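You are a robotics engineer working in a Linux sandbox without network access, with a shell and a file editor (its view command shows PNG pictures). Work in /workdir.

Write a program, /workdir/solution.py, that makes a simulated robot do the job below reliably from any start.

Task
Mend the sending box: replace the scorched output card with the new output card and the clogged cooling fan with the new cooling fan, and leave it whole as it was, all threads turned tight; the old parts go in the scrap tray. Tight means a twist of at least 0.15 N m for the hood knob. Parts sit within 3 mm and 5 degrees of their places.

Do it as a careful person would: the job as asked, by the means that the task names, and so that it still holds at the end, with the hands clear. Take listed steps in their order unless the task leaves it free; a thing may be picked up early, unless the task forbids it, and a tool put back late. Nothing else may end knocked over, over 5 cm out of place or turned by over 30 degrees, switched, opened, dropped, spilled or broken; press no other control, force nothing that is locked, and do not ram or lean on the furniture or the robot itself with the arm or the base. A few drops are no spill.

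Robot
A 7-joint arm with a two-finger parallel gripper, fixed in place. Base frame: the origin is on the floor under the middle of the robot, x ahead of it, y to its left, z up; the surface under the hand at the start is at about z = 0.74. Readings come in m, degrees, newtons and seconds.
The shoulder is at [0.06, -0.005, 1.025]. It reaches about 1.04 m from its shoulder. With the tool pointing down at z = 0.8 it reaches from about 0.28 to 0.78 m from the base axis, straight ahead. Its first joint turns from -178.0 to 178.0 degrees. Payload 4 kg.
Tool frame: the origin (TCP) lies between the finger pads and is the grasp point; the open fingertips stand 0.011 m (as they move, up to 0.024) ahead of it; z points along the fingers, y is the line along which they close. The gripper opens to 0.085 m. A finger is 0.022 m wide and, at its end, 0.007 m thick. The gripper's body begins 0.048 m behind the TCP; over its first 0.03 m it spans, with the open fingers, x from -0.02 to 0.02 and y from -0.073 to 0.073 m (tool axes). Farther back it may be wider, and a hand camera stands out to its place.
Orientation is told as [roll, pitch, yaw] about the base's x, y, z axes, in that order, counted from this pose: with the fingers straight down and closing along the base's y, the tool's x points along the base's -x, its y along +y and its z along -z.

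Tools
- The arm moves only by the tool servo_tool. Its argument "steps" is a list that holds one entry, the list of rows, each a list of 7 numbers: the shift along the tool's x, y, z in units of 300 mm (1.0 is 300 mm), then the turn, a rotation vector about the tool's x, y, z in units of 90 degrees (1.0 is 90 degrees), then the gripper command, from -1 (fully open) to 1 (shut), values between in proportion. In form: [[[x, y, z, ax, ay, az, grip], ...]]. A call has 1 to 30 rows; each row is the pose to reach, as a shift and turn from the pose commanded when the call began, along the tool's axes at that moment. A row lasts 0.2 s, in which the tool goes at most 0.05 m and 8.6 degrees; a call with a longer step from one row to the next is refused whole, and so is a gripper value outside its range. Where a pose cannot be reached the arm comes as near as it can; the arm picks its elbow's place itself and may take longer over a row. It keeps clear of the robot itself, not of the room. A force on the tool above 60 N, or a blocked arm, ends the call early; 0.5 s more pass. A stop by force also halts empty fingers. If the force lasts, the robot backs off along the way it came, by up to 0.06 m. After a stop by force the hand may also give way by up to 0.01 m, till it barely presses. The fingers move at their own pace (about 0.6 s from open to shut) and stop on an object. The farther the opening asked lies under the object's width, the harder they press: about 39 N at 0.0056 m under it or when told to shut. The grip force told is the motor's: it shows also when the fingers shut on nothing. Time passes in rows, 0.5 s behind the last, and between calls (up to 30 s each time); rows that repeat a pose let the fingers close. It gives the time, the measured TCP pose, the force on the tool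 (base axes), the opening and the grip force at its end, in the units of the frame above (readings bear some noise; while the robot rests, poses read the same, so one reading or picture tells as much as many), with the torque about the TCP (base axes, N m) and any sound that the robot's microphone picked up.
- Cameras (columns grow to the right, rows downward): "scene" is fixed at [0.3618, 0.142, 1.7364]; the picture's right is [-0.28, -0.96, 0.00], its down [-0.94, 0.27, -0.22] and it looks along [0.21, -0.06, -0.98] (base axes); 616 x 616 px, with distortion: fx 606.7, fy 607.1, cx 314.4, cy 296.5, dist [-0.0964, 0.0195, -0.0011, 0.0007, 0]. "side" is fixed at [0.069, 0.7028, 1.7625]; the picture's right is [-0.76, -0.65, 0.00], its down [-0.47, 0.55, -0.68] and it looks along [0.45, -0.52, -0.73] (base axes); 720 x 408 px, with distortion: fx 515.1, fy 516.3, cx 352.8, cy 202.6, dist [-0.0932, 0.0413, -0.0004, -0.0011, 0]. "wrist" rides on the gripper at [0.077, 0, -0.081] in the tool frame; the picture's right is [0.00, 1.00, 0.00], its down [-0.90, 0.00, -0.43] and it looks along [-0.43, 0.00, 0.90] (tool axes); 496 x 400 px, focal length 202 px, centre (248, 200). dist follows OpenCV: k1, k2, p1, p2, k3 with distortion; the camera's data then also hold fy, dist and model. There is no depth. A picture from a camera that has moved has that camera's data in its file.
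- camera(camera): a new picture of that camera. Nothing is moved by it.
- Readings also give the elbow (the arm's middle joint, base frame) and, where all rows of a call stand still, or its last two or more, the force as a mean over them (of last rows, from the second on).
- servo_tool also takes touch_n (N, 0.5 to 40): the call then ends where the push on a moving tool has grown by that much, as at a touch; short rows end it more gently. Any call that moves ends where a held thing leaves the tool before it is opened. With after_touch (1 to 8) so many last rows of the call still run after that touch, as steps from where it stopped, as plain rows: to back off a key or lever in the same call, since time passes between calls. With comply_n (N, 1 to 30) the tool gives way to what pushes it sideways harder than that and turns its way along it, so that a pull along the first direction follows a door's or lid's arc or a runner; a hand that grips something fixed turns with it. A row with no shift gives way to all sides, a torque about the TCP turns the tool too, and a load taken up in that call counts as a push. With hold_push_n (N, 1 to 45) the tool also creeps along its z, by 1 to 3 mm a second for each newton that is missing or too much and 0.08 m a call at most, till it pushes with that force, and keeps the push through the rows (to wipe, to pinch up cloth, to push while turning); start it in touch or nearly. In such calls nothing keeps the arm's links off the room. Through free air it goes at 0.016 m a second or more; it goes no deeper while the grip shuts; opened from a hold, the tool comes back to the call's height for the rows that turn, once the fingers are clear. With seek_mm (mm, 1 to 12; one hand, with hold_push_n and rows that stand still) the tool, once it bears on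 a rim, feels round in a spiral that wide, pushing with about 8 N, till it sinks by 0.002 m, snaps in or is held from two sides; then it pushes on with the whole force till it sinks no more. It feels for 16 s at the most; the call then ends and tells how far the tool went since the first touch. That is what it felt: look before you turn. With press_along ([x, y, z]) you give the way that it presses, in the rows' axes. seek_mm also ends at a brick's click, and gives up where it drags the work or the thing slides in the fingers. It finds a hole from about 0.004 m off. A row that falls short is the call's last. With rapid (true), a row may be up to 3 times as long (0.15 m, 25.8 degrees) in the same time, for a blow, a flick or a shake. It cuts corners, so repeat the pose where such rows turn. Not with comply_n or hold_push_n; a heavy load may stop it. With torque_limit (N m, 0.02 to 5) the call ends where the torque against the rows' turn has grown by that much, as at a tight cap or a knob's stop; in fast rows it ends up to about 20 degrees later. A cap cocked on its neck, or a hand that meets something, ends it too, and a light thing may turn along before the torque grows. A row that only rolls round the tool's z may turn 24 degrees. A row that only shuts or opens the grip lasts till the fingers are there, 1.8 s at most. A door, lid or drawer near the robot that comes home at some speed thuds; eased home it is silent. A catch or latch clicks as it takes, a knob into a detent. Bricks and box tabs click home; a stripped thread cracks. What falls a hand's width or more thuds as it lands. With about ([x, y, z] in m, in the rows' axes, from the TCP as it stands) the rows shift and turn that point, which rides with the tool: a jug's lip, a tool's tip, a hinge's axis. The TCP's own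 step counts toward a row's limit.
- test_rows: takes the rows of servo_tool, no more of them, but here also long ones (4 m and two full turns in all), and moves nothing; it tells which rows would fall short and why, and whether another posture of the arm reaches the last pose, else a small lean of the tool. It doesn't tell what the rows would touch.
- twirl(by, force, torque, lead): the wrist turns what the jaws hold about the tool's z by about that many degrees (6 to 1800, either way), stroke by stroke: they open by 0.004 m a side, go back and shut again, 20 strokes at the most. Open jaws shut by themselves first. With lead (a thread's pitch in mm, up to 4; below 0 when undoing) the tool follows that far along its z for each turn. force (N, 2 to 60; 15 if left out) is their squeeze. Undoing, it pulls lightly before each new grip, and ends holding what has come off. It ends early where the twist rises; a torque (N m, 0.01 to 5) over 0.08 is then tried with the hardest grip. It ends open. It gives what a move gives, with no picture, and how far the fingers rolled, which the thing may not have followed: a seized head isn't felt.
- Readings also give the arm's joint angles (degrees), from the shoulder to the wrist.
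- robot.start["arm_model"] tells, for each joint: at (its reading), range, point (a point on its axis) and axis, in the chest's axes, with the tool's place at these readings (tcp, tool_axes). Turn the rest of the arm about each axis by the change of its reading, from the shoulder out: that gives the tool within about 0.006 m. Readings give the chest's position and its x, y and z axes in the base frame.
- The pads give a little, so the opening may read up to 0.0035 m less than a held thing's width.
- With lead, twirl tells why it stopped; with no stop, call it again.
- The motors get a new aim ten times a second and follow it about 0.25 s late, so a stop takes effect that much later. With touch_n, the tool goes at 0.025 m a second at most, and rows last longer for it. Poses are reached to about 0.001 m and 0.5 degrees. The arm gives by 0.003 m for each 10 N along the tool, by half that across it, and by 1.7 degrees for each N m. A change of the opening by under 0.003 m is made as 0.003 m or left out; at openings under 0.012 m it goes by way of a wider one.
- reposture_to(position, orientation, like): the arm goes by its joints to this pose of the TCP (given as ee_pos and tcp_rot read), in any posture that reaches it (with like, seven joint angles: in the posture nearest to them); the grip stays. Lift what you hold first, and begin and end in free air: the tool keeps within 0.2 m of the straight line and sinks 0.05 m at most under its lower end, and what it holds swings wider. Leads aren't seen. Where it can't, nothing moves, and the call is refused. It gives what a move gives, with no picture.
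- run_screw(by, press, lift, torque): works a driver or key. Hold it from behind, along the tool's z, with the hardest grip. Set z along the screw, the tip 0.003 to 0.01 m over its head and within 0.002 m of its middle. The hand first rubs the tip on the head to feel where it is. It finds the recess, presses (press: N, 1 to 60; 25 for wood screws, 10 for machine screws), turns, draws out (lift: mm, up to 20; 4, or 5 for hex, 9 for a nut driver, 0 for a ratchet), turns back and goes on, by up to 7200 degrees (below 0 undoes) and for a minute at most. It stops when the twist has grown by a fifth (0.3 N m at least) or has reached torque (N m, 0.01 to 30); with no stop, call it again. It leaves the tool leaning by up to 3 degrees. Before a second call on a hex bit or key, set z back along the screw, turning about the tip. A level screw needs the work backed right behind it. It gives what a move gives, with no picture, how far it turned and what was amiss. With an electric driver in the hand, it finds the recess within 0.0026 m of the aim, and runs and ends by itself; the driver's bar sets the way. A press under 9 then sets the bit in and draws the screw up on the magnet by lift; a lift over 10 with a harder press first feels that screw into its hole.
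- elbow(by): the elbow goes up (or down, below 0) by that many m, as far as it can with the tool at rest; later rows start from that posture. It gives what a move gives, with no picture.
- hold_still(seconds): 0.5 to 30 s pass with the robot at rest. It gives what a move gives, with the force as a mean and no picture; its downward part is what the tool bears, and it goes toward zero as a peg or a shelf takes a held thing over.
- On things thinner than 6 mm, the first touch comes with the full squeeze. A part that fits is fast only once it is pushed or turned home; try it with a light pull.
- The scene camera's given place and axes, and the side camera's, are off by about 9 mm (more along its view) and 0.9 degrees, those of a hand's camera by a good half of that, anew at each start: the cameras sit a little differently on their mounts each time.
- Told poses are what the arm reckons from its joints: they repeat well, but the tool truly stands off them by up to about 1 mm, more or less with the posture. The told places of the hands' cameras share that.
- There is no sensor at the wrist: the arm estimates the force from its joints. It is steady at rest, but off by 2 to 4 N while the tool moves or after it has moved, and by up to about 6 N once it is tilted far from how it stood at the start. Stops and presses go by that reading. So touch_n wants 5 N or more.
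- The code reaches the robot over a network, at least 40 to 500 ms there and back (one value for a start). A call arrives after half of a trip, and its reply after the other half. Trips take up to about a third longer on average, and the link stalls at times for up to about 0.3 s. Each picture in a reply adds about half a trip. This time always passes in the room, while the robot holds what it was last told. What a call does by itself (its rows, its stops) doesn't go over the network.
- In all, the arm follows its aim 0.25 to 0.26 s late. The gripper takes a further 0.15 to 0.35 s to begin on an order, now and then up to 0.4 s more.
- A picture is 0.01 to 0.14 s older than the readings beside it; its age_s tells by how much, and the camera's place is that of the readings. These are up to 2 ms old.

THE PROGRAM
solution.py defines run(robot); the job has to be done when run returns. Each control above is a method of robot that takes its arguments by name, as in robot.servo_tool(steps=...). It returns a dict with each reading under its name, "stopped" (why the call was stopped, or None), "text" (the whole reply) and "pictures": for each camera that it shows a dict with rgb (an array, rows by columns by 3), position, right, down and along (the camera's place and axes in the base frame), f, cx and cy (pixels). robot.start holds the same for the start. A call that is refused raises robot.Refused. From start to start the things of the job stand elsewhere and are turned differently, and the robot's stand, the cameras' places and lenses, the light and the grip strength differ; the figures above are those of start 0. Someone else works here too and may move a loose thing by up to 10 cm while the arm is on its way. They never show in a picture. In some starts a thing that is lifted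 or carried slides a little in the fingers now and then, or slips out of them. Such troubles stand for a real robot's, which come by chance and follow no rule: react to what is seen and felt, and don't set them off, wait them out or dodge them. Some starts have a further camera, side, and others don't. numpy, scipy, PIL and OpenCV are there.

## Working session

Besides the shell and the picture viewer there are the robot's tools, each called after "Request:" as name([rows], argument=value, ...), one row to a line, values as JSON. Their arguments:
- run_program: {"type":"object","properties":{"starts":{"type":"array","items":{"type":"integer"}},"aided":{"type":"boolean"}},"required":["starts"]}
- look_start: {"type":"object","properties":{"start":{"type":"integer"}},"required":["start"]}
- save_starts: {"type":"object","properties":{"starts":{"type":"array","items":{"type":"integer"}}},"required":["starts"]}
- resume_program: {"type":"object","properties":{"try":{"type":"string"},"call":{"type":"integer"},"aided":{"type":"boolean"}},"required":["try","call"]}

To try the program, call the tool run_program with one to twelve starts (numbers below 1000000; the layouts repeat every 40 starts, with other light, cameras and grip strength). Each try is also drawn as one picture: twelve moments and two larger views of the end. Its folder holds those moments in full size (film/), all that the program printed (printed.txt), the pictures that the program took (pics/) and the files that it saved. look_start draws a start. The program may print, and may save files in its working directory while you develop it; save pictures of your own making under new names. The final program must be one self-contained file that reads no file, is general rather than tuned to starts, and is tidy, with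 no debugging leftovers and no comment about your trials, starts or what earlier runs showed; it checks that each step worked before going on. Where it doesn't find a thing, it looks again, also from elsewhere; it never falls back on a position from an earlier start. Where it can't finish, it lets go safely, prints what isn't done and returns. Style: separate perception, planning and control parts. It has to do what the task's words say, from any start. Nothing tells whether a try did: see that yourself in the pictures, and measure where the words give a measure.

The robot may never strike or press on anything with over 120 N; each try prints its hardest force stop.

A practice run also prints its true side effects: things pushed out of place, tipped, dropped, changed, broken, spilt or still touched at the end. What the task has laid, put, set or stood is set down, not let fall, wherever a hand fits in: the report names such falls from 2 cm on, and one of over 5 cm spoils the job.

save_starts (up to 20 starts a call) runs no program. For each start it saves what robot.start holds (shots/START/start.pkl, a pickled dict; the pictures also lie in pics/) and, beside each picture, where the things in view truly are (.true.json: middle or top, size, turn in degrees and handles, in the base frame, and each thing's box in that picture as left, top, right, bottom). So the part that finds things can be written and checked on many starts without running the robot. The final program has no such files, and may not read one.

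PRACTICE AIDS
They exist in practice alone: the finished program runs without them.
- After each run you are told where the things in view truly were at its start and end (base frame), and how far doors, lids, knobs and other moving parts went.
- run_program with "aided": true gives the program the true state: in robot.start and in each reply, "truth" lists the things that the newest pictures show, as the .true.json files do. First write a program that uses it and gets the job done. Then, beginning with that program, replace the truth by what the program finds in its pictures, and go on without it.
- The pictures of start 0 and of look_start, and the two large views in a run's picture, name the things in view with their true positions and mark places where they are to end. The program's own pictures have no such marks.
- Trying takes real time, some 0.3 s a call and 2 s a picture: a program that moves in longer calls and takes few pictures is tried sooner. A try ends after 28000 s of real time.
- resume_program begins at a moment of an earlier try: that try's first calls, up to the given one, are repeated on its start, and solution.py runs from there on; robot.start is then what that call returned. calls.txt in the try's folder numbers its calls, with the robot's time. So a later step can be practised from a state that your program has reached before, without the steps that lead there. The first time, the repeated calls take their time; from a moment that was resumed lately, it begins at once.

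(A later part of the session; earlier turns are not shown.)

```bash
cd /workdir && ls src tmp runs | head -150 && wc -l src/*
```

```text
runs:
003_start0
004_start0
005_start0
006_start0
007_start0
008_start0
009_start0
010_start0
011_start0
012_start1
012_start11
012_start12
012_start9
013_start9
014_start0
014_start1
015_start0
015_start1
016_start1
016_start2
016_start3
016_start5
017_start5
018_start5
019_start5
020_start2
021_start5
022_start5
023_start2
024_start1
024_start5
025_start1
026_start44
026_start46
026_start47
026_start48
026_start50
026_start53
027_start40
027_start42
027_start51
027_start52
027_start57
027_start68
027_start69
027_start70
027_start72
027_start74
028_start42
028_start57
029_start43
029_start45
029_start57

src:
00_head.py
10_geometry.py
20_things.py
30_vision.py
35_scene.py
40_planning.py
50_control.py
55_hand.py
60_job.py

tmp:
a.png
b.png
ba.py
cal.pkl
crop.py
dbg.py
e1.py
ed.py
exp.py
garm.py
gather.py
held.py
lg.sh
m0.png
m16.png
m24.png
m32.png
m8.png
mm.png
mont.py
mont2.py
pk.py
pr.sh
r.py
summ.py
t.py
t1.py
t2.py
t3.py
t4.py
t5.py
t6.py
t7.py
t8.py
t9.py
t_drop.py
tile.py
v1.py
v2.py
x_at.py
x_card.py
x_common.py
x_drop.py
x_fan.py
x_inject.py
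x_knob.py
   27 src/00_head.py
  204 src/10_geometry.py
  151 src/20_things.py
  368 src/30_vision.py
  100 src/35_scene.py
  306 src/40_planning.py
  143 src/50_control.py
  316 src/55_hand.py
  326 src/60_job.py
 1941 total
```

```bash
cd /workdir && cat src/00_head.py src/10_geometry.py src/20_things.py
```

```text
"""Mend the sending box: swap the scorched output card and the clogged cooling fan.

The parts of this file: geometry, the things of the job, perception, planning, control, and the
job itself, which strings them together and checks each step. Lengths are in m, angles in degrees.
"""
import functools
import itertools
from collections import namedtuple

import cv2
import numpy as np
from scipy import ndimage
from scipy.spatial.transform import Rotation


class Trouble(Exception):
    """A step did not work; it may be tried again."""


class Dropped(Trouble):
    """The held thing has left the hand."""


class GiveUp(Exception):
    """The job cannot be taken further."""


# ======================================================================
# Geometry
# ======================================================================

UP = np.array([0.0, 0.0, 1.0])
FINGERS_DOWN = np.diag([-1.0, 1.0, -1.0])


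def vec(*values):
    return np.array(values, dtype=float)


def unit(v):
    return v / max(np.linalg.norm(v), 1e-12)


def wrap(angle, period=360.0):
    return (angle + period / 2) % period - period / 2


def turn(rotvec):
    """Rotation matrix of a rotation vector in degrees."""
    return Rotation.from_rotvec(rotvec, degrees=True).as_matrix()


def rotvec(matrix):
    return Rotation.from_matrix(matrix).as_rotvec(degrees=True)


def about_z(angle):
    return turn([0.0, 0.0, angle])


def toward(direction):
    return vec(np.cos(np.radians(direction)), np.sin(np.radians(direction)), 0.0)


def heading(v):
    return float(np.degrees(np.arctan2(v[1], v[0])))


def angle_between(a, b):
    return float(np.degrees(np.arccos(np.clip(unit(a) @ unit(b), -1.0, 1.0))))


def ramp(value, zero, one):
    return np.clip((value - zero) / (one - zero), 0.0, 1.0)


def disc(centre, radius, step):
    """Level grid of points round a centre."""
    line = np.arange(-round(radius / step), round(radius / step) + 1) * step
    offsets = np.stack(np.meshgrid(line, line, [0.0]), axis=-1).reshape(-1, 3)
    return centre + offsets[np.linalg.norm(offsets, axis=1) <= radius + 1e-9]


class Pose:
    """A rigid placement: origin p and axes R (as columns)."""

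    def __init__(self, p=(0.0, 0.0, 0.0), R=None):
        self.p = np.array(p, dtype=float)
        self.R = np.eye(3) if R is None else np.array(R, dtype=float)

    def __matmul__(self, other):
        return Pose(self.p + self.R @ other.p, self.R @ other.R)

    def inverse(self):
        return Pose(-self.R.T @ self.p, self.R.T)

    def to_world(self, points):
        return np.asarray(points, dtype=float) @ self.R.T + self.p

    def to_local(self, points):
        return (np.asarray(points, dtype=float) - self.p) @ self.R

    def shifted(self, by):
        return Pose(self.p + by, self.R)

    def raised(self, by):
        return self.shifted(UP * by)

    def at_height(self, z):
        return self.raised(z - self.p[2])

    def nudged(self, step):
        """The pose after a step: a shift in mm, then a turn about its own origin."""
        return Pose(self.p + np.asarray(step[:3]) / 1000, turn(step[3:]) @ self.R)

    def ahead(self, by):
        return self.shifted(self.R[:, 2] * by)

    def gap(self, other):
        """Distance (m) and angle (degrees) to another pose."""
        return (float(np.linalg.norm(other.p - self.p)),
                float(np.linalg.norm(rotvec(self.R.T @ other.R))))

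    @property
    def yaw(self):
        return heading(self.R[:, 0])

    @property
    def tilt(self):
        return angle_between(self.R[:, 2], UP)


def standing(p, yaw=0.0):
    return Pose(p, about_z(yaw))


def hand_pose(p, yaw, lean=(0.0, 0.0)):
    """Tool pose with the fingers down, turned by yaw and then tipped by a level rotation vector."""
    return Pose(p, turn([lean[0], lean[1], 0.0]) @ about_z(yaw) @ FINGERS_DOWN)


def lean_toward(direction, angle):
    """Level rotation vector that swings the fingertips toward a compass direction (degrees)."""
    return angle * vec(np.sin(np.radians(direction)), -np.cos(np.radians(direction)))


def yaw_and_lean(pose):
    fingers = pose.R[:, 2]
    lean = lean_toward(heading(fingers), angle_between(fingers, -UP))
    upright = turn([-lean[0], -lean[1], 0.0]) @ pose.R @ FINGERS_DOWN
    return heading(upright[:, 0]), lean


class Prism:
    """An upright convex prism; colour names what tells it from its surroundings in a picture."""

    def __init__(self, corners, low, high, colour=None):
        corners = np.asarray(corners, dtype=float)
        count = len(corners)
        sides = np.roll(corners, -1, axis=0) - corners
        outward = np.c_[sides[:, 1], -sides[:, 0], np.zeros(count)]
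        outward /= np.linalg.norm(outward, axis=1, keepdims=True)
        self.colour = colour
        self.points = np.r_[np.c_[corners, np.full(count, low)], np.c_[corners, np.full(count, high)]]
        self.centre = self.points.mean(axis=0)
        self.half = np.ptp(self.points, axis=0) / 2
        self.normals = np.r_[outward, [-UP, UP]]
        self.offsets = np.r_[np.sum(outward[:, :2] * corners, axis=1), -low, high]
        edges = []
        for i in range(count):
            j = (i + 1) % count
            edges += [(i, j, i, count), (count + i, count + j, i, count + 1), (j, count + j, i, j)]
        self.ends, self.faces = np.hsplit(np.array(edges), 2)

    def rim(self, eyes):
        """Which edges bound the prism as seen from an eye, or from each of several."""
        facing = eyes @ self.normals.T > self.offsets
        return facing[..., self.faces[:, 0]] != facing[..., self.faces[:, 1]]

    def along_edges(self, counts):
        """So many evenly spread points on each edge, and the edge that each lies on."""
        edge = np.repeat(np.arange(len(counts)), counts)
        share = (np.arange(len(edge)) - (np.cumsum(counts) - counts)[edge] + 0.5) / counts[edge]
        start, end = self.points[self.ends[edge, 0]], self.points[self.ends[edge, 1]]
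        return start + (end - start) * share[:, None], edge

    def grown(self, points, by):
        """Where points of the prism would lie if it were larger on all sides."""
        return self.centre + (points - self.centre) * np.maximum(self.half + by, 0.0) / self.half

    def skin(self, spacing):
        """Points all over the prism's faces."""
        lines = [np.linspace(-1, 1, int(2 * half / spacing) + 2) for half in self.half]
        grid = np.stack(np.meshgrid(*lines), axis=-1).reshape(-1, 3)
        rays = grid[np.abs(grid).max(axis=1) == 1] * self.half
        return self.centre + rays / (rays @ self.normals.T / (self.offsets - self.normals @ self.centre)).max(axis=1)[:, None]

    def hides(self, eye, points, margin=0.0):
        """Which of the points lie in or behind the prism as seen from eye."""
        room = self.offsets + margin - self.normals @ eye
        rate = (points - eye) @ self.normals.T
        crossing = room / np.where(np.abs(rate) < 1e-12, 1e-12, rate)
        enter = np.where(rate <= -1e-12, crossing, 0.0).max(axis=1)
        leave = np.where(rate > -1e-12, crossing, 1.0).min(axis=1)
        return np.maximum(enter, 0.0) < np.minimum(leave, 1.0)

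    def distance(self, points):
        """A lower bound of each point's distance to the prism, negative inside."""
        return (points @ self.normals.T - self.offsets).max(axis=1)


def block(width, length, low, high, colour=None, at=(0.0, 0.0)):
    corners = vec((-1, -1), (1, -1), (1, 1), (-1, 1)) * (width / 2, length / 2) + at
    return Prism(corners, low, high, colour)


def rounded_block(width, length, low, high, radius, colour):
    x, y = width / 2, length / 2
    half = vec((radius - x, -y), (x - radius, -y), (x, radius - y), (x, y - radius))
    return Prism(np.r_[half, -half], low, high, colour)


def cylinder(radius, low, high, colour=None, sides=24):
    angles = np.arange(sides) * 2 * np.pi / sides
    return Prism(radius * np.c_[np.cos(angles), np.sin(angles)], low, high, colour)


def corners_of(shape, pose):
    return pose.to_world(np.vstack([part.points for part in shape]))


# ======================================================================
# The things of the job and the hand: shapes, ways to rest, ways to be held
# ======================================================================

BENCH_LEVEL = 0.74

# How a thing can rest: its axes, its origin's height over the support, the yaw after which it
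# looks the same, and the shape that shows of it.
Rest = namedtuple("Rest", "axes height period shape")

# A family of grips: the direction of closing in the thing's frame, its width there, the room that
# the open jaws leave, the height of the point that the pads centre on, how far the fingertips may
# reach past that point (mm, the best first), the leans about the closing line, its dislike, and
# whether it will do for fitting the thing.
Hold = namedtuple("Hold", "across width room pivot depths leans cost firm", defaults=(True,))


class Kind:
    """A kind of thing.

    grain is the step in which it is sought, turns leave it as it was, and lays are the attitudes
    in which it may be set down, each with its dislike.
    """

    def __init__(self, shape, rests, grain, holds=(), turns=(np.eye(3),), lays=((0, np.eye(3)),)):
        self.shape, self.rests, self.grain = shape, rests, grain
        self.holds, self.turns, self.lays = holds, turns, lays


class Thing:
    """One thing, where it is believed to be, and where it last was if it is lost."""

    def __init__(self, name, kind):
        self.name, self.kind, self.pose, self.last = name, kind, None, None


def leans_up_to(limit):
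    return tuple(range(-limit, limit + 1, 10))


def either_way(*leans):
    return (*leans, *(-lean for lean in leans))


UPRIGHT = np.eye(3)
HALF_TURNS = (UPRIGHT, about_z(180))

# The box's frame: the origin is under the post, y points to the end with the cards.
CARD_SLOTS = [Pose((x, 0.046, 0.0385)) for x in (-0.026, 0.026)]
FAN_SOCKET = Pose((0.0, -0.062, 0.040))
HOOD_SEAT = Pose((0.0, 0.0, 0.007))
KNOB_SEAT = Pose((0.0, 0.0, 0.0955))
BOX_SHAPE = [block(0.1277, 0.1877, 0.0, 0.0065, "dark"),
             block(0.0994, 0.0996, 0.0148, 0.015, "green", (0.0, 0.032)),
             block(0.0577, 0.0219, 0.015, 0.0286, "black", FAN_SOCKET.p[:2]),
             block(0.112, 0.172, 0.0065, 0.0148),
             cylinder(0.004, 0.015, 0.096, sides=8),
             *[block(0.0092, 0.0545, 0.015, 0.023, at=slot.p[:2]) for slot in CARD_SLOTS],
             *[block(0.024, 0.011, 0.015, 0.029, at=(x, -0.026)) for x in (-0.033, 0.033)]]
BOX = Kind(BOX_SHAPE, [Rest(UPRIGHT, 0.0, 360, BOX_SHAPE)], 0.005)

CLOSED_SHAPE = [block(0.120, 0.180, 0.007, 0.073, "blue"), block(0.030, 0.100, 0.073, 0.087, "unblue"),
                cylinder(0.0138, 0.087, 0.103, "yellow"), BOX_SHAPE[0]]
CLOSED_BOX = Kind(CLOSED_SHAPE, [Rest(UPRIGHT, 0.0, 180, CLOSED_SHAPE[:3])], 0.008)

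HOOD_SHAPE = [block(0.120, 0.180, 0.0, 0.066, "blue"), block(0.030, 0.100, 0.066, 0.080, "unblue")]
HOOD = Kind(HOOD_SHAPE, [Rest(UPRIGHT, 0.0, 180, HOOD_SHAPE)], 0.008,
            [Hold(0, 0.030, 0.011, 0.073, (4,), (0,), 0)])

KNOB_SHAPE = [cylinder(0.0138, -0.0085, 0.0075, "yellow")]
KNOB_HOLDS = [Hold(0, 0.028, 0.011, 0.0, (5,), (0,), 0),
              Hold(0, 0.028, 0.008, 0.0, (5, 2, 0, -2), either_way(15, 30, 45, 60), 20, False)]
ON_EDGE = turn([90, 0, 0])
KNOB = Kind(KNOB_SHAPE, [Rest(UPRIGHT, 0.0085, 1, KNOB_SHAPE), Rest(ON_EDGE, 0.014, 180, KNOB_SHAPE)], 0.003,
            KNOB_HOLDS, [about_z(angle) for angle in range(0, 360, 15)], [(0, UPRIGHT), (150, ON_EDGE)])

CARD_TAB = block(0.008, 0.022, 0.0065, 0.0235)
CARD_TONGUE = block(0.002, 0.044, -0.0225, -0.0155, "yellow")
CARD_SHAPE = [block(0.0022, 0.0555, -0.0155, 0.022, "inky"), CARD_TAB, CARD_TONGUE]
CARD_OVER_HOLDER = [block(0.0022, 0.0555, -0.005, 0.022, "inky"), CARD_TAB]
CARD_END_ON = [block(0.0022, 0.0168, -0.0155, 0.022, "inky", (0.0, 0.0194)),
               block(0.0022, 0.0168, 0.0218, 0.022, "inky", (0.0, -0.0194))]
CARD_FLAT = turn([0, 84, 0])
CARD_LAYS = [(0, CARD_FLAT), (10, turn([0, 50, 0])), (15, turn([0, 25, 0]))]
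CARD_HOLDS = [Hold(0, 0.008, 0.009, 0.0145, (6,), leans_up_to(20), 0),
              Hold(0, 0.008, 0.007, 0.0145, (6,), either_way(30, 45, 60, 75, 90, 110), 30),
              Hold(90, 0.056, 0.006, 0.010, (6, 3), leans_up_to(50), 25),
              Hold(90, 0.056, 0.006, 0.001, (0, -2, -3, -4, -5, -6), either_way(40, 50, 60), 40),
              Hold(90, 0.056, 0.006, 0.008, (6, 3, 2.5, 2), either_way(75, 85, 95, 115), 30, False)]
NEW_CARD = Kind(CARD_SHAPE, [Rest(UPRIGHT, 0.0262, 180, CARD_OVER_HOLDER), Rest(CARD_FLAT, 0.0035, 360, CARD_SHAPE)],
                0.003, CARD_HOLDS, HALF_TURNS, CARD_LAYS)
OLD_CARD_SHAPE = [block(0.0022, 0.0555, -0.0155, 0.022, "sooty"), CARD_TAB, CARD_TONGUE]
OLD_CARD = Kind(OLD_CARD_SHAPE, [Rest(CARD_FLAT, 0.0035, 360, OLD_CARD_SHAPE)], 0.003, CARD_HOLDS, HALF_TURNS, CARD_LAYS)


def fan_kind(colour):
    shape = [block(0.0494, 0.014, -0.025, 0.0247, colour)]
    holds = [Hold(0, 0.050, 0.008, 0.012, (10,), leans_up_to(50), 0),
             Hold(90, 0.015, 0.009, 0.012, (10,), leans_up_to(40), 25),
             Hold(0, 0.050, 0.006, 0.004, (3, 0, -1, -2), either_way(40, 50, 60), 20, False),
             Hold(0, 0.050, 0.006, 0.0, (5, 2), either_way(75, 90), 10, False)]
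    turns = [turn([0, angle, 0]) @ flip for angle in (0, 90, 180, 270) for flip in HALF_TURNS]
    return Kind(shape, [Rest(UPRIGHT, 0.025, 180, shape), Rest(ON_EDGE, 0.0075, 90, shape)],
                0.003, holds, turns, [(0, UPRIGHT), (10, ON_EDGE)])


NEW_FAN, OLD_FAN = fan_kind("black"), fan_kind("dusty")

HOLDER = Kind([block(0.044, 0.084, 0.0, 0.022)], [], 0.0)
PULLER = Kind([block(0.022, 0.061, 0.046, 0.065), block(0.018, 0.018, 0.014, 0.046), block(0.034, 0.056, 0.0, 0.014)],
              [Rest(UPRIGHT, 0.0, 180, [rounded_block(0.018, 0.059, 0.049, 0.062, 0.003, "red")])], 0.004)
TRAY_FLOOR = 0.004
TRAY = Kind([block(0.170, 0.130, 0.0, TRAY_FLOOR),
             *[block(0.008, 0.130, 0.0, 0.030, at=(x, 0.0)) for x in (-0.081, 0.081)],
             *[block(0.170, 0.008, 0.0, 0.030, at=(0.0, y)) for y in (-0.061, 0.061)]],
            [Rest(UPRIGHT, 0.0, 180, [rounded_block(0.169, 0.130, 0.004, 0.030, 0.007, "red")])], 0.007)

FULL_OPENING = 0.085
CAMERA_MOUNT = Pose((0.0768, 0.0, -0.0808), turn([0, -25.53, 0]) @ about_z(90))


def fingertip_lead(opening):
    """How far the fingertips stand ahead of the grasp point; they swing forward as they close."""
    return float(np.sqrt(0.05715 ** 2 - (opening / 2 - 0.0053) ** 2)) - 0.0327


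def hand_shape(opening):
    """Blocks in the tool frame that enclose the fingers and the gripper's body."""
    tip, half = fingertip_lead(opening), opening / 2
    span = 0.124 + 0.26 * opening
    parts = [block(0.076, span, -0.140, -0.078), block(0.040, span, -0.078, -0.048)]
    for side in (-1, 1):
        for width, thickness, low, high in ((0.022, 0.008, tip - 0.038, tip),
                                            (0.016, 0.018, tip - 0.038, tip - 0.010),
                                            (0.040, 0.032, -0.048, tip - 0.036),
                                            (0.036, 0.052, -0.048, tip - 0.046)):
            outer = min(half + thickness, span / 2)
            if high > low:
                parts.append(block(width, outer - half, low, high, at=(0.0, side * (half + outer) / 2)))
    return parts


@functools.lru_cache(maxsize=None)
def hand_points(opening_mm):
    """Points in the tool frame all over the hand, its camera and the wrist behind them."""
    body, knuckles, *fingers = hand_shape(opening_mm / 1000)
    camera, wrist = block(0.070, 0.070, -0.125, -0.068, at=(0.068, 0.0)), block(0.09, 0.09, -0.31, -0.14)
    return np.vstack([part.skin(0.005) for part in fingers] + [knuckles.skin(0.008)]
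                     + [part.skin(0.014) for part in (body, camera, wrist)])
```

```bash
cd /workdir && cat src/30_vision.py
```

```text
# ======================================================================
# Perception: pictures
# ======================================================================

COLOUR_STEPS = {"dark": vec(-1, -1, -1) / 3, "black": vec(-1, -1, -1) / 3, "blue": vec(-1, 0, 1),
                "unblue": vec(1, 0, -1), "inky": vec(-0.6, -0.4, 0.6), "yellow": vec(0.5, 0.5, -1),
                "green": vec(-1, 1.5, -0.5), "red": vec(1, -0.5, -0.5)}
LOOKALIKES = {"black": ("black", "unblue", "sooty"), "inky": ("inky", "blue", "sooty", "black", "unblue"),
              "sooty": ("inky", "blue", "black", "unblue"), "blue": ("inky",), "yellow": ("yellow",), "red": ("red",)}


def lookalikes(solids, colour):
    """Those parts of the solids that could be taken for something of this colour."""
    return [([part for part in shape if part.colour in LOOKALIKES.get(colour, ())], pose) for shape, pose in solids]


def told_eye(data):
    """A camera's pose as its picture tells it."""
    return Pose(data["position"], Rotation.from_matrix(np.c_[data["right"], data["down"], data["along"]]).as_matrix())


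class Picture:
    """A camera's picture, with colours scaled so that the bench reads as grey 1.

    For the hand camera, the tool's pose, the camera's place on it and the jaws' opening are given.
    """

    def __init__(self, data, tool=None, mount=None, opening=None):
        self.tool, self.opening = tool, opening
        self.eye = told_eye(data) if tool is None else tool @ mount
        self.focal = vec(data["f"], data.get("fy", data["f"]))
        self.centre = vec(data["cx"], data["cy"]) - 0.5
        self.distortion = np.asarray(data.get("dist", np.zeros(5)), dtype=float)
        rgb = np.asarray(data["rgb"], dtype=np.float32)
        self.rgb = rgb / self._bench_grey(rgb)
        self.size = np.array(rgb.shape[1::-1])

    @staticmethod
    def _bench_grey(rgb):
        pixels = rgb[::4, ::4].reshape(-1, 3) + 1
        level = pixels.mean(axis=1)
        pixels = pixels[level > 0.5 * np.percentile(level, 80)]
        tint = np.log(pixels / pixels.mean(axis=1, keepdims=True))
        usual, chosen = np.zeros(3), pixels
        for spread in (0.35, 0.2, 0.1):
            near = np.linalg.norm(tint - usual, axis=1) < spread
            if near.sum() > 50:
                usual, chosen = np.median(tint[near], axis=0), pixels[near]
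        return np.median(chosen, axis=0).astype(np.float32)

    def likeness(self, colour):
        """How well each pixel fits a colour, from 0 to 1."""
        red, green, blue = np.moveaxis(cv2.GaussianBlur(self.rgb, (0, 0), 0.7), 2, 0)
        level = (red + green + blue) / 3
        bluish, yellowish, reddish, greenish = (
            excess / (level + 0.1) for excess in (blue - red, green - blue, red - green, green - np.maximum(red, blue)))
        recipes = {
            "blue": lambda: ramp(bluish, 0.2, 0.45),
            "unblue": lambda: ramp(bluish, 0.45, 0.2),
            "inky": lambda: ramp(greenish, 0.1, 0.0) * np.maximum(ramp(bluish, 0.2, 0.45),
                                                                  ramp(bluish, 0.06, 0.16) * ramp(level, 0.7, 0.5)),
            "yellow": lambda: ramp(yellowish, 0.25, 0.5) * ramp(greenish, 0.1, 0.0),
            "red": lambda: ramp(reddish, 0.3, 0.6),
            "green": lambda: ramp(greenish, 0.05, 0.15),
            "dark": lambda: ramp(level, 0.75, 0.4),
            "black": lambda: ramp(level, 0.7, 0.38) * ramp(np.max([bluish, reddish, 2 * greenish], axis=0), 0.45, 0.25),
            "sooty": lambda: (np.maximum(ramp(level, 0.75, 0.5), ramp(np.abs(bluish), 0.25, 0.45))
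                              * ramp(reddish, 0.75, 0.55) * ramp(greenish, 0.1, 0.0) * ramp(yellowish, 0.55, 0.4)),
            "dusty": lambda: (ramp(yellowish, 0.025, 0.09) * ramp(yellowish, 0.45, 0.3)
                              * ramp(reddish, 0.25, 0.15) * ramp(greenish, 0.08, 0.02)),
            "level": lambda: np.log(level + 0.1)}
        return recipes[colour]()

    def pixels(self, points):
        """Where points given in the camera's frame show."""
        flat = points[..., :2] / np.maximum(points[..., 2:], 1e-3)
        if self.distortion.any():
            k1, k2, p1, p2, k3 = self.distortion
            x, y = np.moveaxis(np.clip(flat, -1.2, 1.2), -1, 0)
            r2 = x * x + y * y
            radial = 1 + r2 * (k1 + r2 * (k2 + r2 * k3))
            flat = np.stack([x * radial + 2 * p1 * x * y + p2 * (r2 + 2 * x * x),
                             y * radial + p1 * (r2 + 2 * y * y) + 2 * p2 * x * y], axis=-1)
        return flat * self.focal + self.centre

    def project(self, points):
        return self.pixels(self.eye.to_local(points))

    def rays(self, pixels):
        flat = (pixels - self.centre) / self.focal
        if self.distortion.any():
            flat = cv2.undistortPoints(flat[:, None], np.eye(3), self.distortion)[:, 0]
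        return np.c_[flat, np.ones(len(flat))] @ self.eye.R.T

    def shows(self, points, covers=()):
        """Which points are in the picture and behind neither the hand nor the covers."""
        local = self.eye.to_local(points)
        pixels = self.pixels(local)
        seen = (local[:, 2] > 0.02) & np.all((pixels >= 3) & (pixels <= self.size - 4), axis=1)
        if self.tool is not None:
            covers = [*covers, (hand_shape(self.opening), self.tool)]
        for shape, pose in covers:
            eye, inside = pose.to_local(self.eye.p), pose.to_local(points)
            for part in shape:
                seen[seen] = ~part.hides(eye, inside[seen], 0.001)
        return seen

    def blanked(self, image, covers=()):
        """The image with NaN at its border and where the hand or the covers show."""
        columns, rows = np.meshgrid(*(np.arange(1.5, side, 4) for side in self.size))
        far = self.eye.p + 3.0 * self.rays(np.c_[columns.ravel(), rows.ravel()])
        seen = np.kron(self.shows(far, covers).reshape(rows.shape), np.ones((4, 4), dtype=bool))
        image = np.where(seen[:image.shape[0], :image.shape[1]], image, np.nan).astype(np.float32)
        image[[0, -1]] = image[:, [0, -1]] = np.nan
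        return image

    def lookup(self, image, points):
        """The image's values where points of the room show."""
        pixels = np.clip(np.rint(self.project(points)), 0, self.size - 1).astype(int)
        return image[pixels[..., 1], pixels[..., 0]]


def mean_of_known(values, axis=0, prior=1e-9):
    """Mean that skips NaN; prior counts as so many further values of 0."""
    return np.nansum(values, axis=axis) / (np.isfinite(values).sum(axis=axis) + prior)


# ======================================================================
# Perception: fitting a shape's outline to the edges in pictures
# ======================================================================

Fit = namedtuple("Fit", "x pose support count spread")


def outline_points(picture, shape, pose, covers=(), backdrops=()):
    """Visible points of a shape's outline: (points in its frame, pixels, inward normals, colours).

    Points in line with one of the backdrops, which are coloured like the shape, are left out.
    """
    eye = pose.to_local(picture.eye.p)
    found = []
    for part in (part for part in shape if part.colour):
        ends = picture.project(pose.to_world(part.points))[part.ends]
        lengths = np.linalg.norm(ends[:, 1] - ends[:, 0], axis=1)
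        counts = np.clip(lengths / 3, 1 if len(part.ends) > 12 else 2, 150).astype(int)
        points, edge = part.along_edges(counts * part.rim(eye) * (lengths > 0.5))
        placed = pose.to_world(points)
        pixels = picture.project(placed)
        inward = (ends[edge, 1] - ends[edge, 0])[:, ::-1] * (1, -1) / lengths[edge, None]
        inward *= np.sign(np.sum((picture.project(pose.to_world(part.centre)) - pixels) * inward, axis=1))[:, None]
        keep = picture.shows(placed, covers)
        if backdrops:
            keep &= picture.shows(picture.eye.p + 5 * (placed - picture.eye.p), backdrops)
        lifted = points + 0.0008 * (eye - points) / np.linalg.norm(eye - points, axis=1, keepdims=True)
        for other in shape:
            if other is not part:
                keep &= ~other.hides(eye, lifted, 0.0003)
        found.append((points[keep], pixels[keep], inward[keep], np.full(keep.sum(), part.colour)))
    return [np.concatenate(column) for column in zip(*found)]


def edge_offsets(picture, pixels, normals, colours, reach):
    """For each outline pixel: how far inward its colour rises most steeply, and how steeply."""
    pitch = 0.5
    steps = np.arange(-reach - 1.5, reach + 1.5 + pitch / 2, pitch)
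    line = pixels[:, None] + steps[None, :, None] * normals[:, None]
    along = normals[:, None, ::-1] * (0.8, -0.8)
    profiles = np.mean([cv2.remap(picture.rgb, (line + side * along).astype(np.float32), None, cv2.INTER_LINEAR,
                                  borderMode=cv2.BORDER_REPLICATE) for side in (-1, 0, 1)], axis=0)
    rises = ndimage.gaussian_filter1d(profiles, 0.7 / pitch, axis=1, order=1, mode="nearest") / pitch
    slope = np.linalg.norm(rises, axis=2)
    for colour in set(colours) & set(COLOUR_STEPS):
        slope[colours == colour] = rises[colours == colour] @ COLOUR_STEPS[colour]
    inner = steps[1:-1]
    peaks = (slope[:, 1:-1] >= slope[:, :-2]) & (slope[:, 1:-1] > slope[:, 2:]) & (np.abs(inner) <= reach)
    score = np.where(peaks, slope[:, 1:-1], 0.0) * np.exp(-0.5 * (inner / reach) ** 2)
    rows, best = np.arange(len(pixels)), score.argmax(axis=1)
    before, peak, after = (slope[rows, best + k] for k in range(3))
    offset = inner[best] + pitch * 0.5 * (before - after) / np.minimum(before - 2 * peak + after, -1e-9)
    found = score[rows, best] > 0
    return np.where(found, offset, 0.0), np.where(found, peak, 0.0)


def fit_outline(pictures, shape, place, doubt, reaches, covers=(), backdrops=(), mount=None):
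    """Fit parameters x so that the shape at place(x, picture) lies on the pictures' edges.

    doubt holds how far each parameter may well be from 0; reaches are the search widths in pixels
    of the successive rounds. With mount, mount(x) is the hand camera's place in the tool frame.
    The fit's support is the share of the outline that was found.
    """
    doubt = np.asarray(doubt, dtype=float)
    x, support, count, spread = np.zeros(len(doubt)), 0.0, 0, doubt

    def eye_of(x, picture):
        return picture.eye if mount is None else picture.tool @ mount(x)

    def misses(x):
        return np.concatenate([
            np.sum(picture.pixels(eye_of(x, picture).to_local(place(x, picture).to_world(points))) * normals, axis=1)
            - goal for picture, points, normals, goal in matches])

    for reach in reaches:
        matches, strengths = [], []
        for picture in pictures:
            picture.eye = eye_of(x, picture)
            points, pixels, normals, colours = outline_points(picture, shape, place(x, picture), covers, backdrops)
            if len(points):
                offset, strength = edge_offsets(picture, pixels, normals, colours, reach)
                matches.append((picture, points, normals, np.sum(pixels * normals, axis=1) + offset))
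                strengths += list(strength)
        count, support = len(strengths), 0.0
        if count < 8:
            break
        weights, scale, miss = ramp(np.array(strengths), 0.015, 0.06), max(0.5, reach / 4), misses(x)
        slopes = np.stack([(misses(x + 0.01 * axis) - miss) / 0.01 for axis in np.eye(len(x))], axis=1)
        step = np.zeros(len(x))
        for width in (4 * scale, 2 * scale, scale, scale, scale):
            trust = weights / (1 + ((miss + slopes @ step) / width) ** 2) ** 2 / scale ** 2
            normal = slopes.T @ (slopes * trust[:, None]) + np.diag(doubt ** -2.0)
            step = -np.linalg.solve(normal, slopes.T @ (trust * miss) + x / doubt ** 2)
        x = x + step
        support = float(np.mean((np.abs(miss + slopes @ step) < 1.0) & (weights > 0.2)))
        spread = np.sqrt(np.diag(np.linalg.inv(normal)))
    return Fit(x, place(x, pictures[-1]), support, count, spread)


def fit_pose(pictures, shape, pose, doubt, reaches, covers=(), backdrops=()):
    """Refine the pose of a thing at rest; doubt is in mm and degrees, along the base's axes."""
    return fit_outline(pictures, shape, lambda x, _: pose.nudged(x), doubt, reaches, covers, backdrops)


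# ======================================================================
# Perception: searching for things
# ======================================================================

# A thing as seen: its pose, the shape that shows of it, how free its pose is (as doubts for a fit),
# how well its colours match, and the share of its outline that was found.
Sighting = namedtuple("Sighting", "pose shape doubt score support")
RESTING, TUMBLED = (5, 5, 0.6, 0.05, 0.05, 6), (4, 4, 4, 8, 8, 8)


class Evidence:
    """What a set of pictures says about a shape being at this or that place."""

    def __init__(self, pictures, shape, others=()):
        self.pictures, self.shape, self.others = pictures, shape, others
        self.parts = [part for part in shape if part.colour]
        self.blank_parts = [part for part in shape if part is CARD_TAB]
        self.maps = [{colour: picture.blanked(picture.likeness(colour), lookalikes(others, colour))
                      for colour in {part.colour for part in self.parts}} for picture in pictures]

    def _votes(self, places, smooth):
        """Each picture's map of the main colour at the places, after smooth(map, the part's size in pixels)."""
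        part, votes = self.parts[0], []
        for picture, maps in zip(self.pictures, self.maps):
            size = part.half.max() * picture.focal[0] / np.median(np.linalg.norm(places - picture.eye.p, axis=1))
            votes.append(picture.lookup(smooth(np.nan_to_num(maps[part.colour]), size) + 0 * maps[part.colour], places))
        return np.array(votes)

    def promising(self, places, axes):
        """Those of the places near which the pictures show the shape's main colour."""
        def widen(image, size):
            return cv2.dilate(image, np.ones((2 * int(0.4 * size) + 3,) * 2, np.uint8))
        if not len(places):
            return places
        return places[mean_of_known(self._votes(places + axes @ self.parts[0].centre, widen)) > 0.4]

    def blobs(self, places, count):
        """The places, well apart, where the pictures agree best on a patch of the main colour."""
        def stand_out(image, size):
            return cv2.GaussianBlur(image, (0, 0), 0.35 * size) - 0.8 * cv2.blur(image, (int(4 * size) + 1,) * 2)
        merit, found = mean_of_known(self._votes(places, stand_out), prior=1.0), []
        while len(found) < count and merit.max() > 0.08:
            found.append(places[merit.argmax()])
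            merit[np.linalg.norm(places - found[-1], axis=1) < 1.2 * self.parts[0].half.max()] = 0.0
        return found

    def score(self, places, axes, margin):
        """For each pose: how well the colours just inside the outline differ from those outside."""
        axes = np.broadcast_to(axes, (len(places), 3, 3))
        scores, sizes = [], []
        for part in self.parts:
            lengths = np.linalg.norm(np.diff(part.points[part.ends], axis=1)[:, 0], axis=1)
            counts = np.maximum(np.rint(2.5 * lengths / part.half.max()), 1).astype(int)
            points, edge = part.along_edges(counts)
            inner, outer = part.grown(points, -margin), part.grown(points, margin)
            lengths = (lengths / counts)[edge]
            for other in self.blank_parts:
                lengths = lengths * (other.distance(inner) > 0.001)
            inner, outer = (places[:, None] + ring @ axes.transpose(0, 2, 1) for ring in (inner, outer))
            gained, counted, whole = 0.0, 0.0, 0.0
            for picture, maps in zip(self.pictures, self.maps):
                eyes = ((picture.eye.p - places)[:, None] @ axes)[:, 0]
                breadth = np.abs(eyes) @ (part.half.prod() / part.half) / np.linalg.norm(eyes, axis=1) / part.half.max()
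                weights = part.rim(eyes)[:, edge] * lengths * np.clip(breadth / margin - 0.7, 0.1, 1.0)[:, None]
                step = picture.lookup(maps[part.colour], inner) - picture.lookup(maps[part.colour], outer)
                gained += np.nansum(weights * step, axis=1)
                counted += np.sum(weights * np.isfinite(step), axis=1)
                whole += weights.sum(axis=1)
            scores.append(gained / np.maximum(counted, whole * min(0.8, 1.2 / len(self.pictures)) + 1e-9))
            sizes.append(np.sqrt(part.half.prod() / part.half.min()))
        return np.average(scores, axis=0, weights=sizes)

    def best(self, places, attitudes, margin, count):
        """The best-scoring poses that lie well apart."""
        ranked = []
        for axes in attitudes if len(places) else ():
            scores = np.concatenate([self.score(batch, axes, margin)
                                     for batch in np.array_split(places, len(places) // 2000 + 1)])
            ranked += [(scores[i], Pose(places[i], axes)) for i in np.argsort(-scores)[:12]]
        chosen = []
        for score, pose in sorted(ranked, key=lambda entry: -entry[0]):
            if all(pose.gap(other)[0] > 4 * margin or pose.gap(other)[1] > 40 for other in chosen):
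                chosen.append(pose)
                if len(chosen) == count:
                    break
        return chosen

    def evolve(self, centre, floor, margin, random):
        """The best pose in any attitude near a centre and above the floor, bred from random ones."""
        size, corners = self.parts[0].half.max(), corners_of(self.shape, Pose())
        turns = Rotation.random(2000, random)
        places = centre - turns.apply(self.parts[0].centre) + random.normal(0, 0.2 * size, (len(turns), 3))
        for spread in (1.0, 0.8, 0.6, 0.45, 0.3, 0.2, 0.12, 0.0):
            axes = turns.as_matrix()
            places[:, 2] = np.maximum(places[:, 2], floor - (axes[:, 2] @ corners.T).min(axis=1))
            ranking = np.argsort(-self.score(places, axes, margin))[:int(8 + 50 * spread)]
            parents = np.resize(ranking, 600)
            noise = random.normal(0, spread, (len(parents), 6)) * (np.arange(len(parents)) >= len(ranking))[:, None]
            places = places[parents] + 0.14 * size * noise[:, :3]
            turns = Rotation.from_rotvec(15 * noise[:, 3:], degrees=True) * turns[parents]
        return Pose(places[0], turns[0].as_matrix())

    def sighting(self, pose, doubt, margin):
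        """Refine a rough pose and rate the result."""
        pixel = min(np.linalg.norm(pose.p - picture.eye.p) / picture.focal[0] for picture in self.pictures)
        reach = float(np.clip(1.2 * margin / pixel, 3, 14))
        fit = fit_pose(self.pictures, self.shape, pose, doubt, (reach, reach / 2 + 1, 2, 2), self.others,
                       lookalikes(self.others, self.parts[0].colour))
        score = float(self.score(fit.pose.p[None], fit.pose.R, margin)[0])
        return Sighting(fit.pose, self.shape, doubt, score, fit.support)


def merit(sighting):
    """How good a sighting is; one that needs a tumbled thing has to be clearly better."""
    return -1.0 if sighting is None else sighting.score + sighting.support - 0.06 * (sighting.doubt is TUMBLED)


def search(kind, pictures, supports, others=(), rests=None, doubt=RESTING, guesses=()):
    """The likeliest sighting of a thing that rests on one of the support points or near a guess, or None."""
    sightings = []
    for rest in rests or kind.rests:
        evidence = Evidence(pictures, rest.shape, others)
        places = evidence.promising(supports + UP * rest.height, rest.axes)
        step = np.degrees(1.6 * kind.grain / evidence.parts[0].half.max())
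        attitudes = [about_z(yaw) @ rest.axes for yaw in np.arange(0, rest.period, step)]
        poses = [*guesses, *evidence.best(places, attitudes, kind.grain, 3)]
        sightings += [evidence.sighting(pose, doubt, kind.grain) for pose in poses]
    return max(sightings, key=merit, default=None)


def search_tumbled(kind, pictures, places, floor, others=(), guesses=()):
    """The likeliest sighting of a thing in any attitude at one of the places or near a guess, or None."""
    evidence, random = Evidence(pictures, kind.shape, others), np.random.default_rng(0)
    poses = [evidence.evolve(centre, floor, kind.grain, random) for centre in evidence.blobs(places, 4) for _ in range(2)]
    return max((evidence.sighting(pose, TUMBLED, kind.grain) for pose in [*guesses, *poses]), key=merit, default=None)
```

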